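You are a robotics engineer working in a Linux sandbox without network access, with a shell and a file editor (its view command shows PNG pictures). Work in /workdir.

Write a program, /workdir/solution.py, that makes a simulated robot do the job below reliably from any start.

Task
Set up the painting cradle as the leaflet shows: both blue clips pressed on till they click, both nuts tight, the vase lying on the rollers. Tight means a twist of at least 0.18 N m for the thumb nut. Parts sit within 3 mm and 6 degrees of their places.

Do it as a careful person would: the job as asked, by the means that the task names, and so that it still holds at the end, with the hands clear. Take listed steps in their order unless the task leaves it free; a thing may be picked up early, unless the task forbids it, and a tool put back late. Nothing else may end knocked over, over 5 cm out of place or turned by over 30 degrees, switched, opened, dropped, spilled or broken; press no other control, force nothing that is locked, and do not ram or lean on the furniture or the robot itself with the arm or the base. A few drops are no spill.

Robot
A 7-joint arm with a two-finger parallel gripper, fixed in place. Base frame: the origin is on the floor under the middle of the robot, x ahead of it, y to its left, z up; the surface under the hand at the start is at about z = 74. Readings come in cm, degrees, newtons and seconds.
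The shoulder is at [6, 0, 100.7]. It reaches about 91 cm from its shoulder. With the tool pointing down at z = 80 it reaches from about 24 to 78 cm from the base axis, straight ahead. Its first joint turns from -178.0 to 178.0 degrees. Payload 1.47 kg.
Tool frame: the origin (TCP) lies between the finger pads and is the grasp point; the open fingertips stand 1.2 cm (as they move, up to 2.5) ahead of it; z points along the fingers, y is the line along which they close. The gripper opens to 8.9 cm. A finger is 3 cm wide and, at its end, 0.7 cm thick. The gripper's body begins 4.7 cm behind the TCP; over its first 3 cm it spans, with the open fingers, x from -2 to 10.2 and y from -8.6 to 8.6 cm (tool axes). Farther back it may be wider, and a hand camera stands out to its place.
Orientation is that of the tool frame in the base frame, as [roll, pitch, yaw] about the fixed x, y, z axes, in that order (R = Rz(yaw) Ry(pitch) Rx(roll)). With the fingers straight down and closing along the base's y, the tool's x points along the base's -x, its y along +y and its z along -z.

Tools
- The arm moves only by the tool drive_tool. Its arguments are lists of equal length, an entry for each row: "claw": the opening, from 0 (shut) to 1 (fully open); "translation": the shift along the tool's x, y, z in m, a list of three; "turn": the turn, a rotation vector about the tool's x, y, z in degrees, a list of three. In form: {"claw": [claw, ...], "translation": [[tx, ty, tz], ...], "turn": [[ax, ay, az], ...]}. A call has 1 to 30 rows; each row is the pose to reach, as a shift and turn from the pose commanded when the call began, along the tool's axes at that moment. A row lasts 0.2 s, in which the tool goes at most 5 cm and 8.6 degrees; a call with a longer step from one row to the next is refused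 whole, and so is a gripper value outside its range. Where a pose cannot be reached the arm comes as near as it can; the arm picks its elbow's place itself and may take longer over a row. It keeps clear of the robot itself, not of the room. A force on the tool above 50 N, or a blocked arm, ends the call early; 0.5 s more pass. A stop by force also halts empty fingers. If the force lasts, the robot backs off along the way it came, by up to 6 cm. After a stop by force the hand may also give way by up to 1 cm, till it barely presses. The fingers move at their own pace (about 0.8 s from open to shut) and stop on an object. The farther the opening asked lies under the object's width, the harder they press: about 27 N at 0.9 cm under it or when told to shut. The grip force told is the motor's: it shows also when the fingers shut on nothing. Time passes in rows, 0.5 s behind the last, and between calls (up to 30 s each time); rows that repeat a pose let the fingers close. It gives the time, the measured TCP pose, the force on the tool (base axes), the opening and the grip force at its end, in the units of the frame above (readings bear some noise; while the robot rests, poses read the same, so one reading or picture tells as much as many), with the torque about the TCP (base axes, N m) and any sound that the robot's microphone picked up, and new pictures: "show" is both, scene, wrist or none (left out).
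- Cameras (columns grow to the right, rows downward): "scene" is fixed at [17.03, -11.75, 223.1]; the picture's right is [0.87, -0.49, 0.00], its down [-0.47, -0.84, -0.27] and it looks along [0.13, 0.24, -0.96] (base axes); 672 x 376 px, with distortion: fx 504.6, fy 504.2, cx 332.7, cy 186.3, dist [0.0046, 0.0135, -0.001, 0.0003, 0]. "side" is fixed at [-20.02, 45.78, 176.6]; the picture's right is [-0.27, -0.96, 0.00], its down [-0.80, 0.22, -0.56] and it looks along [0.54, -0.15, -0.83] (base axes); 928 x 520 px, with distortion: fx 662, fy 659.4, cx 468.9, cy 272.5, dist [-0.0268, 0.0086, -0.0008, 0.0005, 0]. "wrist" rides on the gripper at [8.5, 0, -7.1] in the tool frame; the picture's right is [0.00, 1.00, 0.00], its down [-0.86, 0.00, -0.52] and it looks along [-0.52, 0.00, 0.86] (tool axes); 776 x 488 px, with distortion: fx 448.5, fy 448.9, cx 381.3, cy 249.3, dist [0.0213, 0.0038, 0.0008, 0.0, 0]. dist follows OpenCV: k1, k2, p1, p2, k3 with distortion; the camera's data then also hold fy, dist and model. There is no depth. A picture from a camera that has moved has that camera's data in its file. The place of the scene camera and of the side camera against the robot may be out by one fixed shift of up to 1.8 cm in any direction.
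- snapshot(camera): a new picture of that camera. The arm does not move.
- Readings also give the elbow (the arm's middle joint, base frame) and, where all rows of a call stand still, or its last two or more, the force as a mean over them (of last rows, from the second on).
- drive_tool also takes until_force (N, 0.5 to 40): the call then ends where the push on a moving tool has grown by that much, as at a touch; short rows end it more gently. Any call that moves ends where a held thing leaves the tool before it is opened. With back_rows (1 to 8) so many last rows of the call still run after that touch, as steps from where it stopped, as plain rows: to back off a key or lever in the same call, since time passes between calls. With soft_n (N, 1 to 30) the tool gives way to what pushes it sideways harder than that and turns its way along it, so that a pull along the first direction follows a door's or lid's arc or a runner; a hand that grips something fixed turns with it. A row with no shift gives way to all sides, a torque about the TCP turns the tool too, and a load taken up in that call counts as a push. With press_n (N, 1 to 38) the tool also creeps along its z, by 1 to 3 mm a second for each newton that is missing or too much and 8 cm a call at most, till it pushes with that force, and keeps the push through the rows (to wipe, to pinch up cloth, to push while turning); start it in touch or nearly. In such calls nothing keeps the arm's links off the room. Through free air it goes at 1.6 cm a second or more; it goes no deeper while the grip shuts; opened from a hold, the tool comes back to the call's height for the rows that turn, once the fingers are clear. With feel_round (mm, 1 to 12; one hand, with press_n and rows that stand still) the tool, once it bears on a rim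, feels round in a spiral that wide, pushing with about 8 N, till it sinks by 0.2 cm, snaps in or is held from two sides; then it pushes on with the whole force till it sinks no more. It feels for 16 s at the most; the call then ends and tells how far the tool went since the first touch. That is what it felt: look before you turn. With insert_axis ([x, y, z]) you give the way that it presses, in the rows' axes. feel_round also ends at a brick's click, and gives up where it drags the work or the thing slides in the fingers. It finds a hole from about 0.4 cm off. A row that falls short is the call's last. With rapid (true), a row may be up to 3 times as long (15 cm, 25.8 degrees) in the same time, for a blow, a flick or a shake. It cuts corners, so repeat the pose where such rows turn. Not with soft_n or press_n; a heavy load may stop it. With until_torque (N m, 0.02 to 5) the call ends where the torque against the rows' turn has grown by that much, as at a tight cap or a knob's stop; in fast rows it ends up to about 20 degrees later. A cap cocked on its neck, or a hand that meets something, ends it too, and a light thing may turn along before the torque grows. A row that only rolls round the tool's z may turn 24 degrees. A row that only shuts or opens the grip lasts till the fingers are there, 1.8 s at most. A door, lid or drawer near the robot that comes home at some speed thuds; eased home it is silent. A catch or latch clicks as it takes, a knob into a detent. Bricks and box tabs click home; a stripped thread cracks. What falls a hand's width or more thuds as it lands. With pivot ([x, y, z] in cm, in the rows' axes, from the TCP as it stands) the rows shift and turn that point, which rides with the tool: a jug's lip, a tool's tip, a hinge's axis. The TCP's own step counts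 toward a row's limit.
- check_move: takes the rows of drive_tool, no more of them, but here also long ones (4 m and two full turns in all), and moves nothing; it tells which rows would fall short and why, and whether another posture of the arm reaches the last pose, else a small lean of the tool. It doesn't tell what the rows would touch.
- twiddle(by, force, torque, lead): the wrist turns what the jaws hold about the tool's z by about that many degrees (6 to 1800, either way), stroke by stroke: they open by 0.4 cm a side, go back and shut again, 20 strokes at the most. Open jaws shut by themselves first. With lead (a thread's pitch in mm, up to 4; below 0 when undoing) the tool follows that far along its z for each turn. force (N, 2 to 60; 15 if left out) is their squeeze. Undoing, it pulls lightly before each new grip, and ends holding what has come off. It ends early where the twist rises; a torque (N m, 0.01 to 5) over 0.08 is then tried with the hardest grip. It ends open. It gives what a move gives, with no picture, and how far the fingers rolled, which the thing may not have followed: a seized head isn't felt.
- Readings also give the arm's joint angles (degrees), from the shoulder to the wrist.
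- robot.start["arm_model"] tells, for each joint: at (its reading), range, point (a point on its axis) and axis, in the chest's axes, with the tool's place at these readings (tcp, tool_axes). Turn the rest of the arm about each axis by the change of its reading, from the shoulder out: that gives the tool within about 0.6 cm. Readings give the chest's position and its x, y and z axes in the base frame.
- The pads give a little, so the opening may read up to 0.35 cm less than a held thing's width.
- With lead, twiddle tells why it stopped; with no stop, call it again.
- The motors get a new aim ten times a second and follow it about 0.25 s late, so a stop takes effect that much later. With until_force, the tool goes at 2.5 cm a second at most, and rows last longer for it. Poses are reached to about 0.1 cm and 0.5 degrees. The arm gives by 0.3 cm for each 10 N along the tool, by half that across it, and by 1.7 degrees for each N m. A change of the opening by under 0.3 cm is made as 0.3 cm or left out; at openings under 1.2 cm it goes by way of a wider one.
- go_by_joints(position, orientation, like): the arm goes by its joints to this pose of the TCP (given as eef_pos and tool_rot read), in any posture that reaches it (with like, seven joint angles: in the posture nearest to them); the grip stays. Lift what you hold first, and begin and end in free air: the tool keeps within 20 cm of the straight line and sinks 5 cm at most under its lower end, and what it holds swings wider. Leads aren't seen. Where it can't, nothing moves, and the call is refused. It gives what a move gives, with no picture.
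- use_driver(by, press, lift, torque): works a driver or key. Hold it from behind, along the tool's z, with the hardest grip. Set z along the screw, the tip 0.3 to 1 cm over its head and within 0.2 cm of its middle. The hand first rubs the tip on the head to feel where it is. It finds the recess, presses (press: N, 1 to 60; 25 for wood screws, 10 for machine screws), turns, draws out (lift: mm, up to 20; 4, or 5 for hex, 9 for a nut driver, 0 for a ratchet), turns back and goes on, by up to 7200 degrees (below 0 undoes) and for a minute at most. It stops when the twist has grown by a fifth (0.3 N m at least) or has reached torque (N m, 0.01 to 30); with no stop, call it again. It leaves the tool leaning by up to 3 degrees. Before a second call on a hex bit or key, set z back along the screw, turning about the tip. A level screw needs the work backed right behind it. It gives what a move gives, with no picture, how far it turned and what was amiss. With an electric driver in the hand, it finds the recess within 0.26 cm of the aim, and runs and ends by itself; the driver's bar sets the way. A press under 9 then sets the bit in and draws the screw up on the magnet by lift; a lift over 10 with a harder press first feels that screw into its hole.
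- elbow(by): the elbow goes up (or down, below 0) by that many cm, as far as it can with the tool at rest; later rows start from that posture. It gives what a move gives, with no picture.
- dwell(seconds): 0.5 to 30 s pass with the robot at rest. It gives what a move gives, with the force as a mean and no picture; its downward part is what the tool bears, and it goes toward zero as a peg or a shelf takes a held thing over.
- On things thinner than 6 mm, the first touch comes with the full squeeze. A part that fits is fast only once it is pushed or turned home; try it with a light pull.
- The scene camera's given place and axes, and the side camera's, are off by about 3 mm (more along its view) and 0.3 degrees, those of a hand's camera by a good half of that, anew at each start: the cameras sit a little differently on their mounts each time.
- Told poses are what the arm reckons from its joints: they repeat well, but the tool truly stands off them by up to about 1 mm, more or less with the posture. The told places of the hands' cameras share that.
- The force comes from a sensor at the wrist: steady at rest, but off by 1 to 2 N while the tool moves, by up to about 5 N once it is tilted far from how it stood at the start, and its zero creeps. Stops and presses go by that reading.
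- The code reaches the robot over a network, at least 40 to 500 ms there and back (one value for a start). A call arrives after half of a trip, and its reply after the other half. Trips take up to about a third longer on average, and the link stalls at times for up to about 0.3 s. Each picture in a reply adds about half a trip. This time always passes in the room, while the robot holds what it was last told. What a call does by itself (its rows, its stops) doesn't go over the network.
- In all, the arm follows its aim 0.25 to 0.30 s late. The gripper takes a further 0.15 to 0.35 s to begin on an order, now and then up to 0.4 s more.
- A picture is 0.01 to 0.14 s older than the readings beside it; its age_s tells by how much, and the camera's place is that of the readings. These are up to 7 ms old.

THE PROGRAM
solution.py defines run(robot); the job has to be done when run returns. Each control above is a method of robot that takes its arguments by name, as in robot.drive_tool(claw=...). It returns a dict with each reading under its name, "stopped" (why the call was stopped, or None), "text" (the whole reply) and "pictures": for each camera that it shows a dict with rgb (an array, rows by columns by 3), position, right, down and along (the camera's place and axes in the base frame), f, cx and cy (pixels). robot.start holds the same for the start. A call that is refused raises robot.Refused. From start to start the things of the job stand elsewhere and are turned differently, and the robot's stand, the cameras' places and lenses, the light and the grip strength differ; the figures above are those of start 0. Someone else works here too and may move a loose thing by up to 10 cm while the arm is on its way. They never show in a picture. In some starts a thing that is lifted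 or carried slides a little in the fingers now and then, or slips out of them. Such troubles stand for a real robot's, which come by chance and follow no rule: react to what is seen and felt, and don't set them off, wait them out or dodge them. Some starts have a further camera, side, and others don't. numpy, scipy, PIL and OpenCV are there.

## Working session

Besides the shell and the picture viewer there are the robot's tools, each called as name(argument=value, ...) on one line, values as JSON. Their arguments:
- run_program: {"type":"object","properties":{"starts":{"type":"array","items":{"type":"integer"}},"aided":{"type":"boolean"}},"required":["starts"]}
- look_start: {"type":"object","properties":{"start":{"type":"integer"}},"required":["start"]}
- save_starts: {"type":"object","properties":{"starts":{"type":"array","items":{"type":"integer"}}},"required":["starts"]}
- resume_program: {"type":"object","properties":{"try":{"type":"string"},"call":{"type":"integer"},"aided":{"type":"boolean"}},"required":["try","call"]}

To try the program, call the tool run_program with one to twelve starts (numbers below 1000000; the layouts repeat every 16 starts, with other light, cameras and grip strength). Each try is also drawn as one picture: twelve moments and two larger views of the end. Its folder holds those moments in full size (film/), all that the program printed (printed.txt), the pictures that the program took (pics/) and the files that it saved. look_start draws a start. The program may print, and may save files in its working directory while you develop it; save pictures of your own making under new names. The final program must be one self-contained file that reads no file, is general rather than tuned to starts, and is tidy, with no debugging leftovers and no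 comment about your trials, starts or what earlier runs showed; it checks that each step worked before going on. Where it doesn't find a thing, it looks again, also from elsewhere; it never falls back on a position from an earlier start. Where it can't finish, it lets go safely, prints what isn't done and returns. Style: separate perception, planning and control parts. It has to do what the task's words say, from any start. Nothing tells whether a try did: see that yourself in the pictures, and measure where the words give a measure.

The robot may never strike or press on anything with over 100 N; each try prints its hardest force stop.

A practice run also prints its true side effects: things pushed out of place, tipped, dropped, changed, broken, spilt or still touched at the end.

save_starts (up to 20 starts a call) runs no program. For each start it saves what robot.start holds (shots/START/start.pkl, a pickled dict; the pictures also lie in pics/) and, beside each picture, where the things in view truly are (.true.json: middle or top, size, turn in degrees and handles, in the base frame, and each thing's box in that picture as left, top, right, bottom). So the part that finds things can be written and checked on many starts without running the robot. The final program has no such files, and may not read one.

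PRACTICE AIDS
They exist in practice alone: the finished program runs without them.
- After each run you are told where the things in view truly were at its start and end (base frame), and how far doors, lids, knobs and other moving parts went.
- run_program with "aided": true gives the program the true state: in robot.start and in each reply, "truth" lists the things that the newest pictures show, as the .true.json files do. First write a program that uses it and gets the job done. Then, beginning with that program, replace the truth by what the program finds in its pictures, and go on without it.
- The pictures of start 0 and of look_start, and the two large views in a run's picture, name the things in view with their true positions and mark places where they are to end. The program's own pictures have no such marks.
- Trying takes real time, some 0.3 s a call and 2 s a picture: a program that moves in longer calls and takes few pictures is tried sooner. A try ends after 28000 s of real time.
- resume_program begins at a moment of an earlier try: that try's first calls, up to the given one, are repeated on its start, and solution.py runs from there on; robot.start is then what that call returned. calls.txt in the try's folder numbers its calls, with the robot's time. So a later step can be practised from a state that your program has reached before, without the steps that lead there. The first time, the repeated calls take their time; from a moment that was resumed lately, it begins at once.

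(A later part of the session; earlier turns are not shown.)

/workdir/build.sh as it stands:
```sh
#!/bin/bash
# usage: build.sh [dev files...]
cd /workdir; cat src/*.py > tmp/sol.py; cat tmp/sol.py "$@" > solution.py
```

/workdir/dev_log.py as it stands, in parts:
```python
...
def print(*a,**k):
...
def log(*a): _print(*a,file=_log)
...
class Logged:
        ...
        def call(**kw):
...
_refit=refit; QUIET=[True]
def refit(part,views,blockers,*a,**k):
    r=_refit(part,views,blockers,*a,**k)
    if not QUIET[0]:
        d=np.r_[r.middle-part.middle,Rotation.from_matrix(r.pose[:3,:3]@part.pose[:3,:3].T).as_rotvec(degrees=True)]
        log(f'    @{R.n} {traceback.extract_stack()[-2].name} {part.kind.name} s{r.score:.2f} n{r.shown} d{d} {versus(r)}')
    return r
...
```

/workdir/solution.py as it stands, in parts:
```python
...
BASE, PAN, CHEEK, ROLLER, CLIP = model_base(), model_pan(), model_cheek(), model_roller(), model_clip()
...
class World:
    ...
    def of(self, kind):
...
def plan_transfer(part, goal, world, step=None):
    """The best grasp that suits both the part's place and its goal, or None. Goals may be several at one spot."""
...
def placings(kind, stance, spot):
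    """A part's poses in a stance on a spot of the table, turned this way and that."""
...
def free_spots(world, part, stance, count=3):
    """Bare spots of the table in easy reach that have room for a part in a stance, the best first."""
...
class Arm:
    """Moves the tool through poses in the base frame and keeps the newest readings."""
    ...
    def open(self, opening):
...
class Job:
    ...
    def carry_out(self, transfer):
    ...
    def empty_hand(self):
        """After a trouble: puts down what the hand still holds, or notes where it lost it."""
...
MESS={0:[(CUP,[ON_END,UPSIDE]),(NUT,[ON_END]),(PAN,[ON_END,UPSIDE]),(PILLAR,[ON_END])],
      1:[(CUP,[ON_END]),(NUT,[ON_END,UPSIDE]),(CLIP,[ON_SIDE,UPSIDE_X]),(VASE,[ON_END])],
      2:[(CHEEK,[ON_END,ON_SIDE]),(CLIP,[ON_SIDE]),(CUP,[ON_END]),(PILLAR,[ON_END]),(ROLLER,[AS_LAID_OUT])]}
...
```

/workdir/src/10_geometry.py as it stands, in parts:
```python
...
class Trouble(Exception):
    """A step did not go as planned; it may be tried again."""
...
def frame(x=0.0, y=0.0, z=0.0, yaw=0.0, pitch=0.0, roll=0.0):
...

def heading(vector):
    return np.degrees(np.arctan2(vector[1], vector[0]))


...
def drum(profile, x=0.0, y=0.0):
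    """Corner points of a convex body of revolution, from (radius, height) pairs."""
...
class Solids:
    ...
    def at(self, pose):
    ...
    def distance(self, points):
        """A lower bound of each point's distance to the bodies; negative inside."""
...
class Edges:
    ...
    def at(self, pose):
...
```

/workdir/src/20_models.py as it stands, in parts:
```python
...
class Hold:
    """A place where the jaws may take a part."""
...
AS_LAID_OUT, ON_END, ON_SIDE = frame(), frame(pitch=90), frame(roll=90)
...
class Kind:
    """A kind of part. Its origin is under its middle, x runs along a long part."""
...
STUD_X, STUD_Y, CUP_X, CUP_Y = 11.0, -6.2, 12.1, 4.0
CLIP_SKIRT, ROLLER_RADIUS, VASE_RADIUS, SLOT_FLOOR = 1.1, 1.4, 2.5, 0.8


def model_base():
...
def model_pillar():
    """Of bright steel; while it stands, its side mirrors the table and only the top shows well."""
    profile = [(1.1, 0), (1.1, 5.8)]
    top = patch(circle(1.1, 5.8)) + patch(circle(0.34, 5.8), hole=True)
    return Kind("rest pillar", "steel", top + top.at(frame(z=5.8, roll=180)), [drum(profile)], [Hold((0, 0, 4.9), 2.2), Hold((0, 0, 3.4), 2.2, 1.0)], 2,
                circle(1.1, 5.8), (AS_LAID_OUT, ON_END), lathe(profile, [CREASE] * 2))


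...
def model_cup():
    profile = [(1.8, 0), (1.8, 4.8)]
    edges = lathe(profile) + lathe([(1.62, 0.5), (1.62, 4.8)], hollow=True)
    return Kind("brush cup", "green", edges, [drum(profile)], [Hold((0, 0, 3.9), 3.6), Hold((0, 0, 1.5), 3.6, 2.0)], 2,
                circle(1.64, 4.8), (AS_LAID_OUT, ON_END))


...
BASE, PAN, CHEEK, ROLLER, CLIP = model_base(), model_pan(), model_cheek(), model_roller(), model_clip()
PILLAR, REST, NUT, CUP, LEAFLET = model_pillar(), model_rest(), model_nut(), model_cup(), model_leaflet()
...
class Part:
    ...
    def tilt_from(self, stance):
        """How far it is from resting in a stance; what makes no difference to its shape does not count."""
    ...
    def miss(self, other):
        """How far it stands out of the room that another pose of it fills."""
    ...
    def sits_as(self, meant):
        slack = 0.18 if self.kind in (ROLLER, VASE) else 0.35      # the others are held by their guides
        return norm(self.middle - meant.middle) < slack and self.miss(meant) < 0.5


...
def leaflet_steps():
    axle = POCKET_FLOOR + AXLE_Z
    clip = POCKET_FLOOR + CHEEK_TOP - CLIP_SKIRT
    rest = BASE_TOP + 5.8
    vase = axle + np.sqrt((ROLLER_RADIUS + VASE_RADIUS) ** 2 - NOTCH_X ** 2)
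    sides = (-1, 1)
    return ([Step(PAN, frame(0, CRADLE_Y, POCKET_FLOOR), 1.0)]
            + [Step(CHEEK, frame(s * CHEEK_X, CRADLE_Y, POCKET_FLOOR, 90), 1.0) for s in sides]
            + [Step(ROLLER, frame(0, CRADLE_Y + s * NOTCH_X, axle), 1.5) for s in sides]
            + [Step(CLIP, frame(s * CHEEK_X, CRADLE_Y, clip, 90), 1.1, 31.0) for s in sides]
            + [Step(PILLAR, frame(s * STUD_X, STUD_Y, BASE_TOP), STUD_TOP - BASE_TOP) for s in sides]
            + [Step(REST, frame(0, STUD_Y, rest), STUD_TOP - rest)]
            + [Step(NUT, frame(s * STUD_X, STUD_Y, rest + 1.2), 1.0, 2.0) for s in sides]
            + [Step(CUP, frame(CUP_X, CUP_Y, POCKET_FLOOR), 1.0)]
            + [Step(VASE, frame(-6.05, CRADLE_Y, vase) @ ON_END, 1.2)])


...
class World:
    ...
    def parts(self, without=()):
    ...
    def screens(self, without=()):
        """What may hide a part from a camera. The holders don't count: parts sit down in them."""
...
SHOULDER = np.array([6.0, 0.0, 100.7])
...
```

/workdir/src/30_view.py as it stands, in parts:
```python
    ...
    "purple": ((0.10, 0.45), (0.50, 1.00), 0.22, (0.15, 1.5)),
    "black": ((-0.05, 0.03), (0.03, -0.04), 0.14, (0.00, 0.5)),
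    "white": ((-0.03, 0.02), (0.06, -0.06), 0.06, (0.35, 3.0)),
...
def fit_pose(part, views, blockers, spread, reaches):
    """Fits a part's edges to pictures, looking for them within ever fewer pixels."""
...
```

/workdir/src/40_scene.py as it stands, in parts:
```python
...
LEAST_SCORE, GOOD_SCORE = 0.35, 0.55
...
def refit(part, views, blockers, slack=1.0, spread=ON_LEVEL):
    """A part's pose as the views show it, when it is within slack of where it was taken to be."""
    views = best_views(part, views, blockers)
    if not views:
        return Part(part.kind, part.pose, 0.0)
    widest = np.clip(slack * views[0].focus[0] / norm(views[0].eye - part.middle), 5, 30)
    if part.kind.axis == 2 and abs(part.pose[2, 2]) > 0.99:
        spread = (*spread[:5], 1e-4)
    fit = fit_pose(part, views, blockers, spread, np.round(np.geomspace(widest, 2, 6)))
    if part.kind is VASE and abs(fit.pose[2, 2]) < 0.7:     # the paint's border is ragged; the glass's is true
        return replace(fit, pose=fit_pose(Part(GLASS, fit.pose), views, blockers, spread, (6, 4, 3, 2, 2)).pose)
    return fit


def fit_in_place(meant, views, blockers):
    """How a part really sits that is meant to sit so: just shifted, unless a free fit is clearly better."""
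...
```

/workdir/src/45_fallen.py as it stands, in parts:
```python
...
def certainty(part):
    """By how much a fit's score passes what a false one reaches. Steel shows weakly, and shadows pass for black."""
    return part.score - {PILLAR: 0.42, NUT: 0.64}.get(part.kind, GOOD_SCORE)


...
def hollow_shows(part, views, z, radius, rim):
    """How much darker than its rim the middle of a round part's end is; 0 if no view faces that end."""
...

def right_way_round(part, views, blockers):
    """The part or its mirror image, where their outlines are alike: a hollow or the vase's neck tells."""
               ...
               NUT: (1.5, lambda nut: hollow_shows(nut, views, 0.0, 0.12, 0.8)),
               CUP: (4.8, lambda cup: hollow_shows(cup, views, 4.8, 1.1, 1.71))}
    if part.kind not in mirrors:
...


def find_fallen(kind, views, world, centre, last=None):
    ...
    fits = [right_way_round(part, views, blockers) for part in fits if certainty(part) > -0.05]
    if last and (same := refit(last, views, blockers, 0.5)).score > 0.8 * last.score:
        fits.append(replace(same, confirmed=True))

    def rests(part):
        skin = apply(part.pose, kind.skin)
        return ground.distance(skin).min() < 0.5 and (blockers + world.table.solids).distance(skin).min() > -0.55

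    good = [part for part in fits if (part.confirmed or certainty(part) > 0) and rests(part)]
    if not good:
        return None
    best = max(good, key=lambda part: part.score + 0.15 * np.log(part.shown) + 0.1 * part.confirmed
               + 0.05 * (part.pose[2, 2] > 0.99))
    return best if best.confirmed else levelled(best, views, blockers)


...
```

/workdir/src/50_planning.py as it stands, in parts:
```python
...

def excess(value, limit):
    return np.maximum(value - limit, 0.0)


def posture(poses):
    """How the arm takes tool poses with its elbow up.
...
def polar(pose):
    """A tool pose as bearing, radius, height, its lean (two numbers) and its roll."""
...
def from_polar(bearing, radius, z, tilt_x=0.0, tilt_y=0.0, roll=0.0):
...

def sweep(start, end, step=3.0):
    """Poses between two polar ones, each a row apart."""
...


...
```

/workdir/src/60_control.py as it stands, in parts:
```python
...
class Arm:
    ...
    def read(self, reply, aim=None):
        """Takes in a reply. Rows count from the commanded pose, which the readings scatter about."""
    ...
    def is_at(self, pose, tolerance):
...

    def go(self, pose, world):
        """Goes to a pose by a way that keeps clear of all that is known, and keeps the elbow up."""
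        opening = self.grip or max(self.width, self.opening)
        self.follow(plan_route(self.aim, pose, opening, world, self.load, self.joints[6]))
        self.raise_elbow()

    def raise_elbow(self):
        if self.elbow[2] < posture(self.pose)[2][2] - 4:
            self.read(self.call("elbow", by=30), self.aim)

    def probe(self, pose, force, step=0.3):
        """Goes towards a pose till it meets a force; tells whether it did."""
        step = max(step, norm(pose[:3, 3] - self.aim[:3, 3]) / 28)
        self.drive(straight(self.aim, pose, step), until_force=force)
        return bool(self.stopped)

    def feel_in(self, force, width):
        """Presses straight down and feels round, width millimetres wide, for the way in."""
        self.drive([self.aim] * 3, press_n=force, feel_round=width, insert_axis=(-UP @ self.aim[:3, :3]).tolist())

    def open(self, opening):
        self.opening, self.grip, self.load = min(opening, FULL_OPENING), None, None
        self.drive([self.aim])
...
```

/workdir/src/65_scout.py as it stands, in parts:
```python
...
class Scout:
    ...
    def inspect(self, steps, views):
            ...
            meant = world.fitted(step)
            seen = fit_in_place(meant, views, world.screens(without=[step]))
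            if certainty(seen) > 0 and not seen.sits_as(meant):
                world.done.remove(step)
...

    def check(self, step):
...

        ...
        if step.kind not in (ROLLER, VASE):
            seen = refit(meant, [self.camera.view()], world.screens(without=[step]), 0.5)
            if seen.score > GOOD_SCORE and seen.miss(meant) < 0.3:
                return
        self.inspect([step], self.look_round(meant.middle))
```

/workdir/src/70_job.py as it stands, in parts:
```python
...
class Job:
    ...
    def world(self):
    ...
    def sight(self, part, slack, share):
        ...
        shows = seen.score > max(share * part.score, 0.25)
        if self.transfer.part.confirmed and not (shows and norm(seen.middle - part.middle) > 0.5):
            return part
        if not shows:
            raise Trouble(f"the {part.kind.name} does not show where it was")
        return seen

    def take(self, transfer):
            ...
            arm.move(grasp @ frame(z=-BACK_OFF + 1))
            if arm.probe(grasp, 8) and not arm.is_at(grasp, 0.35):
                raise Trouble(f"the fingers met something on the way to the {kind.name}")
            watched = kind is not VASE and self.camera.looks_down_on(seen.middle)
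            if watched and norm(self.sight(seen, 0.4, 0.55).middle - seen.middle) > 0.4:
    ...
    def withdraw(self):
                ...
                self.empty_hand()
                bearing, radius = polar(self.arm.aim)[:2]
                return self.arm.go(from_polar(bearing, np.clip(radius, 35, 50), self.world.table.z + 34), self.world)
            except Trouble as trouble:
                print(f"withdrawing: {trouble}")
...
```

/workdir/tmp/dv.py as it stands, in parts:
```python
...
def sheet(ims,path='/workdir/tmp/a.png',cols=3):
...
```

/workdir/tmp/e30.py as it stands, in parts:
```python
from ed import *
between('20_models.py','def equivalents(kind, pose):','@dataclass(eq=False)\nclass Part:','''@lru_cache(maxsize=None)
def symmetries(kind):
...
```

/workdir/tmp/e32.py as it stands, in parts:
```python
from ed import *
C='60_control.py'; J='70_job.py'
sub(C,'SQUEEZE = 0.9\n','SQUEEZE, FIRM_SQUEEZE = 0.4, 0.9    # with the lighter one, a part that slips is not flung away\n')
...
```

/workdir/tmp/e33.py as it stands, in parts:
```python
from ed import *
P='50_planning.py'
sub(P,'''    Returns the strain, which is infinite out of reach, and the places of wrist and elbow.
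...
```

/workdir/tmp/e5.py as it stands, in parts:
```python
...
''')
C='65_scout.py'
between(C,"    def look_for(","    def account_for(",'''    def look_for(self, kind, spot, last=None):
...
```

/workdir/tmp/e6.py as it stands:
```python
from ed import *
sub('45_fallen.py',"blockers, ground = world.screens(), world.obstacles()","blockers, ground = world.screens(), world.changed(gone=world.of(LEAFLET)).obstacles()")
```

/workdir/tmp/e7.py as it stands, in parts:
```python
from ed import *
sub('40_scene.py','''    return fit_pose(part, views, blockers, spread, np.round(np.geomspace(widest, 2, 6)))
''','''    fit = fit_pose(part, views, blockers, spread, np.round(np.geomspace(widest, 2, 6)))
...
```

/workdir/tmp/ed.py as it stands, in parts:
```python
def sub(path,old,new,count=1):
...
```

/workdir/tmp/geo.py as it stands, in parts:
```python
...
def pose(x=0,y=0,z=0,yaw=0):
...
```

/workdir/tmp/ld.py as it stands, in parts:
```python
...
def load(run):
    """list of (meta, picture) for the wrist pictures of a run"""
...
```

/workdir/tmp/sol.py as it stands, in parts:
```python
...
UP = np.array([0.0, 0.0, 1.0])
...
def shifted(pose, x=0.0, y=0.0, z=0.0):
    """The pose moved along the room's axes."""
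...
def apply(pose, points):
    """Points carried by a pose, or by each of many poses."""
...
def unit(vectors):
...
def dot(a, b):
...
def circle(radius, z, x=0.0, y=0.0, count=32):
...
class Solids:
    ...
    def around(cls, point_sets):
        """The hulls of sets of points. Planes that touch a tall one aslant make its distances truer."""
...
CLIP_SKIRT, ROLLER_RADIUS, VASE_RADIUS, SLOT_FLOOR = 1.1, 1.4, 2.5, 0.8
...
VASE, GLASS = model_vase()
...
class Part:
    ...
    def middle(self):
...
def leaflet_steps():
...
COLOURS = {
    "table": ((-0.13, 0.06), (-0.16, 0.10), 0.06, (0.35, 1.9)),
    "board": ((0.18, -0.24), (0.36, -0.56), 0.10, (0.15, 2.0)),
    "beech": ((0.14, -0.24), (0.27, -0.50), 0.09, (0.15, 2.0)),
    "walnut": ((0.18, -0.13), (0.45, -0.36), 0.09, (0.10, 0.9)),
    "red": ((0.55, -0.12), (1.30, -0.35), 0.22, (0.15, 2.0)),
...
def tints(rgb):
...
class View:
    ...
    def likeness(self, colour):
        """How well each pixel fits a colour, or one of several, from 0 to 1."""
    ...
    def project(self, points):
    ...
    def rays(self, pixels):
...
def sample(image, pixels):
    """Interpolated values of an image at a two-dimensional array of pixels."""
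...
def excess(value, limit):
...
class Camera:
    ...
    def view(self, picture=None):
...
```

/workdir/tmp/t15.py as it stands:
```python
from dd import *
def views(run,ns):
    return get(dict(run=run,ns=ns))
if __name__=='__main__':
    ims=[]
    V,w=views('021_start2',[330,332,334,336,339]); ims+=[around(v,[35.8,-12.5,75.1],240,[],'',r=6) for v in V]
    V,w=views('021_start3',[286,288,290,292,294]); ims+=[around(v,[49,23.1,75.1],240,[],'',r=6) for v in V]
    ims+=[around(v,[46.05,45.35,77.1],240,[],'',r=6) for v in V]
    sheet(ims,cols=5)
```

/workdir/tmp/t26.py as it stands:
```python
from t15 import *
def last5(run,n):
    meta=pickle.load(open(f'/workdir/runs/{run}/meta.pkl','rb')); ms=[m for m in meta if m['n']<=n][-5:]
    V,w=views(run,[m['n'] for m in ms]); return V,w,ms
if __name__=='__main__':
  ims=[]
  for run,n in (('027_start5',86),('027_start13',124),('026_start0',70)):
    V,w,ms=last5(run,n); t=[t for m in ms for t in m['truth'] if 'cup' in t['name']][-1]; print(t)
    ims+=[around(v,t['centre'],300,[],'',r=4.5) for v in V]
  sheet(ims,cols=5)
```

```bash
cd /workdir/tmp; export OMP_NUM_THREADS=1 OPENBLAS_NUM_THREADS=1; cat > t28.py <<'E'
from t26 import *
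CASES=[('021_start0',422),('021_start1',632),('021_start1',658),('026_start0',467),('026_start0',490),('027_start13',488),('027_start13',508),('027_start13',531),('027_start4',841),('027_start5',448)]
def case(run,n):
    V,w,ms=last5(run,n); t=[t for m in ms for t in m['truth'] if 'vase' in t['name']][-1]
    st=leaflet_steps()[-1]; meant=Part(VASE,w.base.pose@st.place)
    b=[t for m in ms for t in m['truth'] if 'base' in t['name']][-1]
    off=w.base.middle[:2]-np.array(b['centre'][:2])
    true=Part(VASE,shifted(meant.pose,*(np.array(t['centre'][:2])+off-meant.middle[:2])))
    w.done=[s for s in w.done if s.kind is not VASE]; w.things=[p for p in w.things if p.kind is not VASE]
    return V,w,meant,true,t,off
if __name__=='__main__':
  ims=[]
  for run,n in (CASES[5],CASES[3]):
    V,w,meant,true,t,off=case(run,n); print(t,off,true.middle-meant.middle)
    ims+=[around(v,true.middle,510,[true,Part(GLASS,true.pose)] if i==2 else [],'',r=7.5) for i,v in enumerate(V[1:4])]
  sheet(ims,cols=3)
E
python t28.py
```

```text
{'name': 'half painted vase', 'centre': [54.3, 1.9, 82.7], 'size': [5.0, 5.0, 12.1], 'yaw': -180.0, 'tilt': 90, 'foot_top_z': [79.5, 85.9]} [-0.028 -0.068] [ 0.1   -0.092  0.   ]
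{'name': 'half painted vase', 'centre': [43.8, 32.8, 82.7], 'size': [5.0, 5.0, 12.1], 'yaw': 46.0, 'tilt': 90, 'foot_top_z': [79.2, 86.3]} [-0.055  0.021] [-0.152  0.141  0.   ]
```

View /workdir/tmp/a.png

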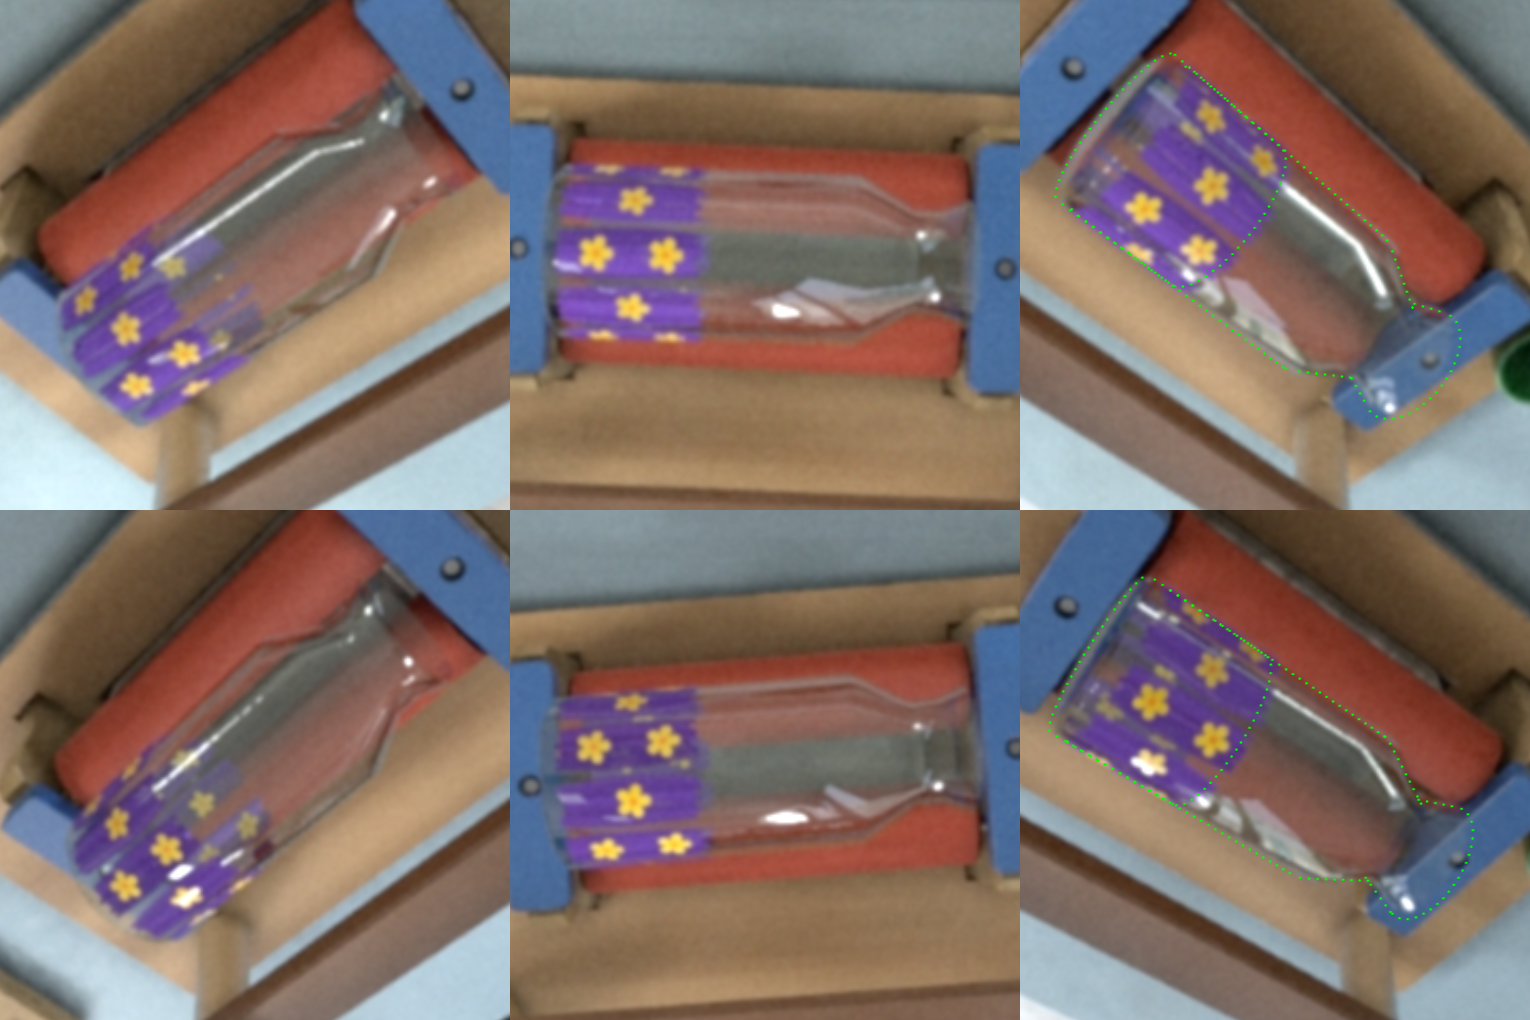

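```bash
cd /workdir/tmp; export OMP_NUM_THREADS=1 OPENBLAS_NUM_THREADS=1; cat > t29.py <<'E'
from t28 import *
def flowers(vase,view):
    t=tints(view.rgb)-view.light.cast
    yellow=((t[...,1]<-0.55)&(t[...,0]<0.42)&(t[...,0]>0)&(view.rgb.mean(axis=2)>0.6*view.light.level)).astype(np.uint8)
    n,lab,st,cen=cv2.connectedComponentsWithStats(yellow)
    if n<2: return np.zeros((0,4))
    eye=apply(inv(vase.pose),view.eye); rays=unit(view.rays(cen[1:]))@vase.pose[:3,:3]
    a=dot(rays[:,:2],rays[:,:2]); b=rays[:,:2]@eye[:2]; d=b*b-a*(eye[:2]@eye[:2]-VASE_RADIUS**2)
    s=(-b-np.sqrt(np.maximum(d,0)))/a; p=eye+s[:,None]*rays; face=-dot(rays[:,:2],p[:,:2])/VASE_RADIUS
    area=st[1:,4]*(s/view.focus[0])**2/np.maximum(face,.1)
    ok=(d>0)&(p[:,2]>0)&(p[:,2]<4.8)&(face>.5)
    return np.c_[p[:,2],face,area,rays[:,2]][ok]
if __name__=='__main__':
  np.set_printoptions(precision=2,suppress=True,linewidth=200)
  for run,n in CASES:
    V,w,meant,true,t,off=case(run,n); print(run,n,'true along %.2f'%((true.middle-meant.middle)@meant.pose[:3,2]))
    for v in V[1:4]:
        f=flowers(true,v); f=f[f[:,2]>.1]; print('   ray %.2f'%f[:,3].mean() if len(f) else '',' '.join(f'{z:.2f}/{a:.2f}' for z,fa,a,r in f[np.argsort(f[:,0])]))
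E
python t29.py
```

```text
021_start0 422 true along -0.14
   ray -0.55 1.44/0.30 1.48/0.12 2.43/0.38 3.31/0.28 3.37/0.17
   ray -0.15 1.45/0.41 2.39/0.43 2.42/0.32 3.33/0.42
   ray 0.24 1.42/0.25 1.42/0.35 2.37/0.43 3.28/0.20 3.30/0.35
021_start1 632 true along 0.07
   ray -0.53 1.61/0.30 2.58/0.35 3.50/0.33 3.50/0.13
   ray -0.13 1.55/0.40 2.50/0.40 2.51/0.31 3.42/0.40
   ray 0.25 1.51/0.41 1.52/0.17 2.45/0.37 3.31/0.15 3.37/0.40
021_start1 658 true along -0.14
   ray -0.55 1.58/0.32 2.52/0.34 3.45/0.34
   ray -0.14 1.51/0.40 2.47/0.31 2.47/0.35 3.38/0.40
   ray 0.24 1.47/0.39 1.50/0.25 2.44/0.37 3.33/0.39 3.39/0.25
026_start0 467 true along -0.21
   ray -0.55 1.56/0.36 2.49/0.31 3.43/0.35
   ray -0.15 1.48/0.42 1.50/0.39 2.45/0.44 2.45/0.24 3.38/0.40 3.38/0.39
   ray 0.24 1.44/0.39 2.39/0.30 3.32/0.41
026_start0 490 true along -0.07
   ray -0.55 1.58/0.33 2.53/0.26 3.47/0.35
   ray -0.14 1.52/0.35 1.53/0.39 2.48/0.43 3.40/0.37 3.41/0.38
   ray 0.24 1.50/0.43 2.45/0.27 3.38/0.38
027_start13 488 true along 0.09
   ray -0.50 1.55/0.20 1.59/0.27 2.52/0.28 3.41/0.24 3.46/0.28
   ray -0.14 1.50/0.38 2.45/0.28 2.46/0.32 3.38/0.38
   ray 0.31 1.42/0.25 1.43/0.36 2.37/0.31 3.29/0.26 3.30/0.24
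027_start13 508 true along 0.40
   ray -0.60 1.57/0.33 1.65/0.27 2.58/0.35 3.46/0.33 3.54/0.31
   ray -0.17 1.61/0.40 2.55/0.40 2.58/0.32 3.48/0.39
   ray 0.43 1.55/0.32 2.50/0.34 3.41/0.25 3.43/0.27
027_start13 531 true along -0.40
   ray -0.52 1.57/0.29 2.49/0.27 3.46/0.30
   ray -0.16 1.50/0.36 2.45/0.29 2.46/0.37 3.38/0.37
   ray 0.29 1.50/0.36 1.55/0.26 2.47/0.33 3.36/0.33 3.45/0.29
027_start4 841 true along -0.20
   ray -0.55 1.56/0.27 2.57/0.37 3.44/0.27
   ray -0.15 1.55/0.43 2.49/0.39 2.50/0.34 3.42/0.42
   ray 0.25 2.49/0.36
027_start5 448 true along -0.14
   ray -0.58 1.58/0.30 2.62/0.30 3.47/0.34
   ray -0.14 1.57/0.36 1.63/0.38 2.56/0.41 3.46/0.35 3.49/0.38
   ray 0.19 1.54/0.35 2.50/0.35 3.42/0.31
```

```bash
cd /workdir/tmp; export OMP_NUM_THREADS=1 OPENBLAS_NUM_THREADS=1; cat ed.py; grep -h -A3 'put @.* vase' ../runs/027*/log.txt | grep -o ' w[0-9.]* ' | sort | uniq -c; cat > t30.py <<'E'
from t29 import *
COLOURS["yellow"]=((0.10,-0.65),(0.30,-1.60),0.18,(0.6,3.0))
def by_flowers(vase,views,R=2.45,rows=(1.5,2.45,3.39)):
    shifts=np.linspace(-1.5,1.5,101); ring=circle(R,0,count=96); merit=np.zeros(len(shifts))
    for view,row in itertools.product(views,rows):
        facing=dot(unit(apply(inv(vase.pose),view.eye)-ring-row*UP),unit(ring))
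        points=apply(vase.pose,ring+(row+shifts)[:,None,None]*UP)
        merit+=sample(view.likeness("yellow"),view.project(points))@excess(facing,0.7)
    merit=cv2.GaussianBlur(merit,(0,0),6).ravel()
    return shifts[merit.argmax()],merit.max(),np.sort(merit[1:-1][(merit[1:-1]>merit[:-2])&(merit[1:-1]>=merit[2:])])[::-1][1:2]
if __name__=='__main__':
  np.set_printoptions(precision=2,suppress=True,linewidth=200)
  for run,n in CASES:
    V,w,meant,true,t,off=case(run,n); true=Part(VASE,shifted(true.pose,z=-0.1))
    print(run,n,'all %.2f m%.1f'%by_flowers(true,V)[:2],by_flowers(true,V)[2],' '.join('%.2f/%.1f'%by_flowers(true,[v])[:2] for v in V))
E
python t30.py
```

```text
def sub(path,old,new,count=1):
    p='/workdir/src/'+path if not path.startswith('/') else path; s=open(p).read()
    assert s.count(old)>=1,('missing',old[:60]); assert count!=1 or s.count(old)==1,('many',old[:60])
    open(p,'w').write(s.replace(old,new))
def between(path,a,b,new):
    p='/workdir/src/'+path if not path.startswith('/') else path; s=open(p).read(); i=s.index(a); j=s.index(b,i+1) if b else len(s)
    open(p,'w').write(s[:i]+new+s[j:])
      1  w4.52 
      1  w4.84 
      2  w4.91 
      2  w4.92 
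      2  w4.96 
021_start0 422 all -0.06 m6.2 [4.3] -0.09/0.4 -1.08/0.5 -0.09/2.5 -0.03/1.5 0.00/1.4
021_start1 632 all 0.03 m6.1 [3.93] -0.03/0.2 0.03/0.6 0.03/2.5 0.06/1.8 0.06/1.1
021_start1 658 all 0.00 m6.2 [3.97] -0.99/0.1 -0.03/0.7 -0.03/2.4 0.00/2.0 0.00/0.9
026_start0 467 all -0.03 m6.4 [4.25] -0.96/0.3 -0.06/0.8 -0.03/2.3 -0.03/2.2 0.99/0.8
026_start0 490 all 0.03 m6.2 [4.14] -0.93/0.3 0.00/0.8 0.00/2.3 0.06/2.1 1.02/0.8
027_start13 488 all 0.00 m5.3 [3.39] 0.00/0.2 -0.03/0.6 -0.03/2.3 -0.03/1.3 0.03/1.0
027_start13 508 all 0.09 m3.5 [2.54] -1.50/0.0 -0.90/0.3 0.09/2.2 1.05/0.7 1.11/0.4
027_start13 531 all 0.00 m5.5 [3.39] -0.93/0.1 -0.03/0.7 0.00/2.2 0.06/1.7 0.06/0.8
027_start4 841 all 0.03 m5.6 [3.84] -0.03/0.4 -0.90/0.5 0.03/2.5 0.09/0.9 0.06/1.4
027_start5 448 all 0.09 m4.7 [3.42] 0.06/0.3 0.00/0.5 0.09/1.6 0.09/1.6 0.09/0.7
```

```bash
cd /workdir/tmp; export OMP_NUM_THREADS=1 OPENBLAS_NUM_THREADS=1; cat > e40.py <<'E'
from ed import *
# models
sub('20_models.py','CLIP_SKIRT, ROLLER_RADIUS, VASE_RADIUS, SLOT_FLOOR = 1.1, 1.4, 2.5, 0.8\n','''CLIP_SKIRT, ROLLER_RADIUS, VASE_RADIUS, SLOT_FLOOR = 1.1, 1.4, 2.5, 0.8
VASE_FACETS, FLOWER_ROWS = 2.42, (1.5, 2.45, 3.39)      # the radius across its flats; heights above its foot
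''')
sub('20_models.py','(ROLLER_RADIUS + VASE_RADIUS) ** 2','(ROLLER_RADIUS + VASE_FACETS) ** 2')
sub('20_models.py','''    return Kind("rest pillar", "steel", top + top.at(frame(z=5.8, roll=180)), [drum(profile)], [Hold((0, 0, 4.9), 2.2), Hold((0, 0, 3.4), 2.2, 1.0)], 2,
''','''    holds = [Hold((0, 0, 4.9), 2.2), Hold((0, 0, 3.4), 2.2, 1.0)]
    return Kind("rest pillar", "steel", top + top.at(frame(z=5.8, roll=180)), [drum(profile)], holds, 2,
''')
sub('20_models.py','''    return Kind("brush cup", "green", edges, [drum(profile)], [Hold((0, 0, 3.9), 3.6), Hold((0, 0, 1.5), 3.6, 2.0)], 2,
                circle(1.64, 4.8), (AS_LAID_OUT, ON_END))
''','''    holds = [Hold((0, 0, 3.9), 3.6), Hold((0, 0, 1.5), 3.6, 2.0)]
    return Kind("brush cup", "green", edges, [drum(profile)], holds, 2, circle(1.64, 4.8), (AS_LAID_OUT, ON_END))
''')
sub('20_models.py','''        slack = 0.18 if self.kind in (ROLLER, VASE) else 0.35      # the others are held by their guides
        return norm(self.middle - meant.middle) < slack and self.miss(meant) < 0.5
''','''        slack = 0.2 if self.kind in (ROLLER, VASE) else 0.35       # the others are held by their guides
        return norm(self.middle - meant.middle) < slack and self.miss(meant) < 0.5 and self.tilt_from(meant.pose) < 10
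''')
# perception
sub('30_view.py','''    "black":''','''    "yellow": ((0.10, -0.65), (0.30, -1.60), 0.18, (0.60, 3.0)),
    "black":''')
sub('40_scene.py','''def refit(part,''','''def flower_shift(pose, views):
    """How far along its axis a vase lies from a pose, by its three rows of flowers. It takes several views."""
    shifts, ring = np.linspace(-1.2, 1.2, 81), circle(VASE_FACETS, 0, count=96)
    merit = np.zeros(len(shifts))
    for view, row in itertools.product(views, FLOWER_ROWS):
        facing = dot(unit(apply(inv(pose), view.eye) - ring - row * UP), unit(ring))
        points = apply(pose, ring + (row + shifts)[:, None, None] * UP)
        merit += sample(view.likeness("yellow"), view.project(points)) @ excess(facing, 0.7)
    merit = cv2.GaussianBlur(merit, (0, 0), 6)
    return shifts[merit.argmax()] if len(views) > 2 and merit.max() > 1.5 else 0.0


def refit(part,''')
sub('40_scene.py','''        return replace(fit, pose=fit_pose(Part(GLASS, fit.pose), views, blockers, spread, (6, 4, 3, 2, 2)).pose)
''','''        pose = fit_pose(Part(GLASS, fit.pose), views, blockers, spread, (6, 4, 3, 2, 2)).pose
        return replace(fit, pose=pose @ frame(z=flower_shift(pose, views)))
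''')
sub('45_fallen.py','{PILLAR: 0.42, NUT: 0.64}','{PILLAR: 0.42, VASE: 0.45, NUT: 0.64}')
sub('45_fallen.py','Steel shows weakly, and shadows pass for black.','Steel and glass show weakly; shadows pass for black.')
sub('45_fallen.py','''"""By how much a fit's score passes what a false one reaches. Steel and glass show weakly; shadows pass for black."""''','''"""By how much a fit's score passes a false one's. Steel and glass show weakly; shadows pass for black."""''')
sub('45_fallen.py','''    if last and (same := refit(last, views, blockers, 0.5)).score > 0.8 * last.score:
        fits.append(replace(same, confirmed=True))

    def rests(part):
        skin = apply(part.pose, kind.skin)
        return ground.distance(skin).min() < 0.5 and (blockers + world.table.solids).distance(skin).min() > -0.55

    good = [part for part in fits if (part.confirmed or certainty(part) > 0) and rests(part)]
''','''    if last and (same := refit(last, views, blockers, 0.5)).score > 0.8 * last.score:
        fits.append(replace(right_way_round(same, views, blockers) if kind is CUP else same, confirmed=True))

    def rests(part):
        skin = apply(part.pose, kind.skin)
        return ground.distance(skin).min() < 0.5 and (blockers + world.table.solids).distance(skin).min() > -0.55

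    def known(part):
        return any(twin.kind is kind and norm(twin.middle - part.middle) < 1.2 for twin in world.parts())

    good = [part for part in fits if (part.confirmed or certainty(part) > 0) and rests(part) and not known(part)]
''')
sub('10_geometry.py','''def heading(vector):''','''def excess(value, limit):
    return np.maximum(value - limit, 0.0)


def heading(vector):''')
sub('50_planning.py','''def excess(value, limit):
    return np.maximum(value - limit, 0.0)


''','')
sub('50_planning.py','''def sweep(start''','''def aloft(pose, world):
    """A pose high above the table, on the same bearing, at which the upper arm stands nearly upright."""
    return from_polar(polar(pose)[0], 49, world.table.z + 34)


def sweep(start''')
# control
sub('60_control.py','''    def go(self, pose, world):
        """Goes to a pose by a way that keeps clear of all that is known, and keeps the elbow up."""
''','''    def go(self, pose, world):
        """Goes to a pose; an empty hand gets there with the shoulder unwound."""
        for _ in range(2):
            if self.wound_up():
                self.unwind(world)
            self.travel(pose, world)
            if not self.wound_up():
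                break

    def wound_up(self):
        """Whether the first and third joint have turned against each other, towards their ends."""
        return not self.load and abs(self.joints[2]) > 95

    def unwind(self, world):
        self.travel(aloft(self.aim, world), world)
        place, turn = self.aim[:3, 3], Rotation.from_matrix(self.aim[:3, :3]).as_euler("xyz", degrees=True)
        like = [float(heading(place - SHOULDER)), 0, 0, self.joints[3], 0, *self.joints[5:]]
        self.read(self.call("go_by_joints", position=place.tolist(), orientation=turn.tolist(), like=like))

    def travel(self, pose, world):
        """Goes to a pose by a way that keeps clear of all that is known, and keeps the elbow up."""
''')
# scout
sub('65_scout.py','''            seen = fit_in_place(meant, views, world.screens(without=[step]))
''','''            blockers = world.screens(without=[step])
            seen = fit_in_place(meant, views, blockers)
            if step.kind is CUP:
                seen = right_way_round(seen, views, blockers)
''')
sub('65_scout.py','''            seen = refit(meant, [self.camera.view()], world.screens(without=[step]), 0.5)
            if seen.score > GOOD_SCORE and seen.miss(meant) < 0.3:
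''','''            views = [self.camera.view()]
            seen = refit(meant, views, world.screens(without=[step]), 0.5)
            if seen.score > GOOD_SCORE and seen.miss(meant) < 0.3 and (step.kind is not CUP or cup_hollow(seen, views) > 0):
''')
sub('45_fallen.py','''def right_way_round(''','''def cup_hollow(cup, views):
    return hollow_shows(cup, views, 4.8, 1.1, 1.71)


def right_way_round(''')
sub('45_fallen.py','lambda cup: hollow_shows(cup, views, 4.8, 1.1, 1.71))}','lambda cup: cup_hollow(cup, views))}')
# job
sub('70_job.py','''        if self.transfer.part.confirmed and not (shows and norm(seen.middle - part.middle) > 0.5):
            return part
        if not shows:
            raise Trouble(f"the {part.kind.name} does not show where it was")
        return seen
''','''        if not (shows or self.transfer.part.confirmed):
            raise Trouble(f"the {part.kind.name} does not show where it was")
        known_better = self.transfer.part.confirmed or part.kind is VASE
        return seen if shows and (not known_better or norm(seen.middle - part.middle) > 0.5) else part
''')
sub('70_job.py','''            if arm.probe(grasp, 8) and not arm.is_at(grasp, 0.35):
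                raise Trouble(f"the fingers met something on the way to the {kind.name}")
''','''            if not arm.is_at(grasp, 0.35 if arm.probe(grasp, 8) else 0.5):
                raise Trouble(f"the fingers were held up on the way to the {kind.name}")
''')
sub('70_job.py','''                bearing, radius = polar(self.arm.aim)[:2]
                return self.arm.go(from_polar(bearing, np.clip(radius, 35, 50), self.world.table.z + 34), self.world)
''','''                return self.arm.travel(aloft(self.arm.aim, self.world), self.world)
''')
E
python e40.py; cd ..; ./build.sh dev_log.py; cd tmp; cat tw.py | head -20; cat > t31.py <<'E'
from t28 import *
for run,n in CASES:
    V,w,meant,true,t,off=case(run,n); s=fit_in_place(meant,V,w.screens()); ax=meant.pose[:3,2]; e=s.middle-true.middle
    print(run,n,'true %.2f seen %.2f side %.2f z %.2f score %.2f'%((true.middle-meant.middle)@ax,(s.middle-meant.middle)@ax,e@np.cross(UP,ax),e[2],s.score),s.sits_as(meant))
E
python t31.py
```

```text
"""worlds from the truth"""
import sys; sys.path.insert(0,'/workdir/tmp')
from dv import *
import json,time
NAMES={'cradle base':BASE,'drip pan':PAN,'slotted cheek':CHEEK,'rubber roller':ROLLER,'keeper clip':CLIP,'rest pillar':PILLAR,'hand rest':REST,'thumb nut':NUT,'brush cup':CUP,'half painted vase':VASE,'roller holder':ROLLER_TRAY,'leaflet':LEAFLET,'cheek holder':CHEEK_TRAY}
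def part_of(t):
    k=NAMES[t['name']]; c=t['centre']; yaw=t['yaw']+(90 if k in(CHEEK,CLIP,CHEEK_TRAY) else 0)
    if k is LEAFLET: return Part(k,frame(c[0],c[1],74,yaw)@frame(0,-9.4))
    return Part(k,frame(c[0],c[1],c[2] if k is ROLLER else t['foot_top_z'][0],yaw))
def truth(s):
    T={}
    for c in ['scene','side','wrist']:
        for t in json.load(open(f'/workdir/shots/{s%16}/pics/000_{c}.true.json'))['things']: T[(t['name'],tuple(t['centre']))]=t
    return [part_of(t) for t in T.values()]
def world_of(s):
    P=truth(s); b=[p for p in P if p.kind is BASE][0]; P.remove(b)
    y=heading(b.pose[:3,0]); y=-45 if abs(wrap(2*(y+45)))<40 else -90
    tp=frame(*b.pose[:3,3],y)@frame(0,7)
    if not any(p.kind is LEAFLET for p in P): P.append(Part(LEAFLET,tp@frame(2,5.5)))
    return World(Table(tp,np.array([60,29.])),b,P)
021_start0 422 true -0.14 seen -0.19 side -0.01 z 0.00 score 0.62 False
021_start1 632 true 0.07 seen 0.10 side -0.11 z -0.00 score 0.63 True
021_start1 658 true -0.14 seen -0.15 side -0.03 z -0.00 score 0.66 True
026_start0 467 true -0.21 seen -0.23 side -0.01 z -0.00 score 0.59 False
026_start0 490 true -0.07 seen -0.03 side -0.00 z -0.00 score 0.62 True
027_start13 488 true 0.09 seen 0.07 side -0.04 z -0.00 score 0.68 True
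027_start13 508 true 0.40 seen 0.50 side -0.03 z 0.00 score 0.61 False
027_start13 531 true -0.40 seen -0.38 side 0.07 z -0.00 score 0.64 False
027_start4 841 true -0.20 seen -0.15 side 0.04 z -0.00 score 0.69 True
027_start5 448 true -0.14 seen -0.09 side 0.10 z -0.00 score 0.60 True
```

```bash
cd /workdir; cat > dev_force.py <<'E'

# exercises: inverted cup believed upright, clip pressed with shut fingers, nut undone
_assemble=Job.assemble
def _mess(s):
    w=s.world
    try:
        part=w.of(CUP)[0]
        for stance in (ON_END,frame(pitch=180)):
            tr=next((t for spot in free_spots(w,part,stance,5) if (t:=plan_transfer(part,placings(CUP,stance,spot),w))),None)
            s.carry_out(tr); part=w.things[-1]
        w.things[-1]=Part(CUP,part.pose@frame(z=4.8,roll=180),.6)
    except Trouble as e: log('!! MESS',e); s.empty_hand()
    log('!! MESSED'); _assemble(s)
Job.assemble=_mess
_probe=Arm.probe; ONCE={'clip':1,'nut':1}
def probe(s,pose,force,step=0.3):
    if force==35 and ONCE['clip']: ONCE['clip']-=1; log('!! MESS no firm press'); return True
    return _probe(s,pose,force,step)
Arm.probe=probe
_feel=Arm.feel_in
def feel(s,force,width):
    if force==9 and ONCE['clip'] and s.load.kind is CLIP: return
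    _feel(s,force,width)
Arm.feel_in=feel
_tw=Arm.twiddle
def tw(s,by,**k):
    if ONCE['nut']:
        ONCE['nut']-=1; r=_tw(s,500,**k); s.stopped='twist'; log('!! MESS early bind'); return r
    return _tw(s,by,**k)
Arm.twiddle=tw
E
./build.sh dev_log.py dev_force.py; python -c "import ast;ast.parse(open('solution.py').read())"
```

```text
(no output)
```

run_program(starts=[44,36], aided=true)

```text
start 44: the program ran to its end; ended at 639 s after 265 calls; force stops 0; side effects: none; picture: runs/028_start44/film.png
truly, at the start (base frame, cm): cradle base middle [57.0, 2.0, 79.0], turned -90.0 degrees; drip pan middle [59.9, -42.3, 74.9], turned -5.0 degrees; slotted cheek middle [72.0, 34.0, 78.0], turned -85.0 degrees; rubber roller middle [54.3, 27.2, 76.2], turned -94.0 degrees; rest pillar middle [43.9, -20.7, 76.9], turned -3.0 degrees; slotted cheek middle [72.5, 28.0, 78.0], turned -85.0 degrees; rubber roller middle [51.3, 55.4, 75.4], turned 158.0 degrees; rest pillar middle [48.2, -29.6, 76.9], turned -30.0 degrees; hand rest middle [44.5, 5.8, 74.6], turned -92.0 degrees; brush cup middle [61.3, -21.0, 76.4], turned -72.0 degrees; half painted vase middle [74.0, -33.4, 80.0], turned -54.0 degrees; keeper clip middle [57.0, 42.1, 74.9], turned -150.0 degrees; thumb nut middle [69.0, -9.7, 74.9], turned 72.0 degrees; keeper clip middle [45.9, 40.6, 74.9], turned 107.0 degrees; thumb nut middle [52.9, -31.8, 74.9], turned 5.0 degrees; roller holder middle [57.1, 27.0, 74.7], turned -94.0 degrees
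truly, at the end (base frame, cm): cradle base middle [57.0, 2.0, 79.0], turned -90.0 degrees; drip pan middle [59.1, 2.0, 75.9], turned 90.0 degrees; slotted cheek middle [59.2, -5.5, 78.2], turned -90.0 degrees; rubber roller middle [57.0, 1.9, 79.6], turned 90.0 degrees; rest pillar middle [50.8, -9.1, 78.9], turned -51.0 degrees; slotted cheek middle [59.2, 9.5, 78.2], turned -90.0 degrees; rubber roller middle [61.4, 1.9, 79.6], turned -90.0 degrees; rest pillar middle [50.7, 12.9, 78.9], turned 84.0 degrees; hand rest middle [50.7, 1.9, 82.4], turned 90.0 degrees; brush cup middle [68.2, -16.3, 76.4], turned -69.0 degrees; half painted vase middle [74.0, -33.4, 80.0], turned -54.0 degrees; keeper clip middle [59.2, -5.5, 80.7], turned 90.0 degrees; thumb nut middle [69.0, -9.7, 74.9], turned 72.0 degrees; keeper clip middle [59.2, 9.5, 80.7], turned 90.0 degrees; thumb nut middle [50.8, 13.0, 84.5], turned -104.0 degrees; roller holder middle [57.0, 27.0, 74.7], turned -94.0 degrees
Stopped: the thumb nut could not be fitted
Not done: thumb nut, thumb nut, brush cup, vase
notes [265]

start 36: the program ran to its end; ended at 631 s after 260 calls; force stops 0; side effects: none; picture: runs/028_start36/film.png
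truly, at the start (base frame, cm): cradle base middle [47.0, -3.0, 79.0], turned -90.0 degrees; drip pan middle [55.8, -27.7, 74.9], turned 90.0 degrees; slotted cheek middle [68.2, 25.1, 78.0], turned -71.0 degrees; rubber roller middle [44.1, 22.7, 76.2], turned -90.0 degrees; rest pillar middle [71.4, -38.4, 76.9], turned -70.0 degrees; slotted cheek middle [70.1, 19.4, 78.0], turned -71.0 degrees; rubber roller middle [49.8, 22.7, 76.2], turned -90.0 degrees; rest pillar middle [66.1, -41.9, 76.9], turned 86.0 degrees; hand rest middle [31.1, 6.6, 74.6], turned 110.0 degrees; brush cup middle [39.2, -30.9, 76.4], turned 1.0 degrees; half painted vase middle [32.4, -20.7, 80.0], turned 13.0 degrees; keeper clip middle [45.9, 48.3, 74.9], turned 102.0 degrees; thumb nut middle [34.0, -14.4, 74.9], turned -81.0 degrees; keeper clip middle [33.1, 27.9, 74.9], turned 116.0 degrees; thumb nut middle [39.7, -24.6, 74.9], turned 159.0 degrees; roller holder middle [46.9, 22.7, 74.7], turned -90.0 degrees
truly, at the end (base frame, cm): cradle base middle [47.0, -3.0, 79.0], turned -90.0 degrees; drip pan middle [49.3, -2.9, 75.9], turned 90.0 degrees; slotted cheek middle [49.2, 4.5, 78.2], turned -90.0 degrees; rubber roller middle [47.0, -3.1, 79.6], turned -90.0 degrees; rest pillar middle [40.9, -14.0, 78.9], turned -3.0 degrees; slotted cheek middle [49.2, -10.5, 78.2], turned -90.0 degrees; rubber roller middle [51.4, -2.9, 79.6], turned 90.0 degrees; rest pillar middle [40.8, 7.9, 78.9], turned -138.0 degrees; hand rest middle [40.9, -3.0, 82.4], turned 90.0 degrees; brush cup middle [32.7, -38.7, 75.8], turned 33.0 degrees; half painted vase middle [32.4, -20.7, 80.0], turned 13.0 degrees; keeper clip middle [49.2, -10.5, 80.7], turned 90.0 degrees; thumb nut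 middle [34.0, -14.4, 74.9], turned -81.0 degrees; keeper clip middle [49.2, 4.5, 80.7], turned 90.0 degrees; thumb nut middle [40.8, 8.0, 84.5], turned 35.0 degrees; roller holder middle [47.0, 22.7, 74.7], turned -90.0 degrees
Stopped: the thumb nut could not be fitted
Not done: thumb nut, thumb nut, brush cup, vase
notes [260]
```

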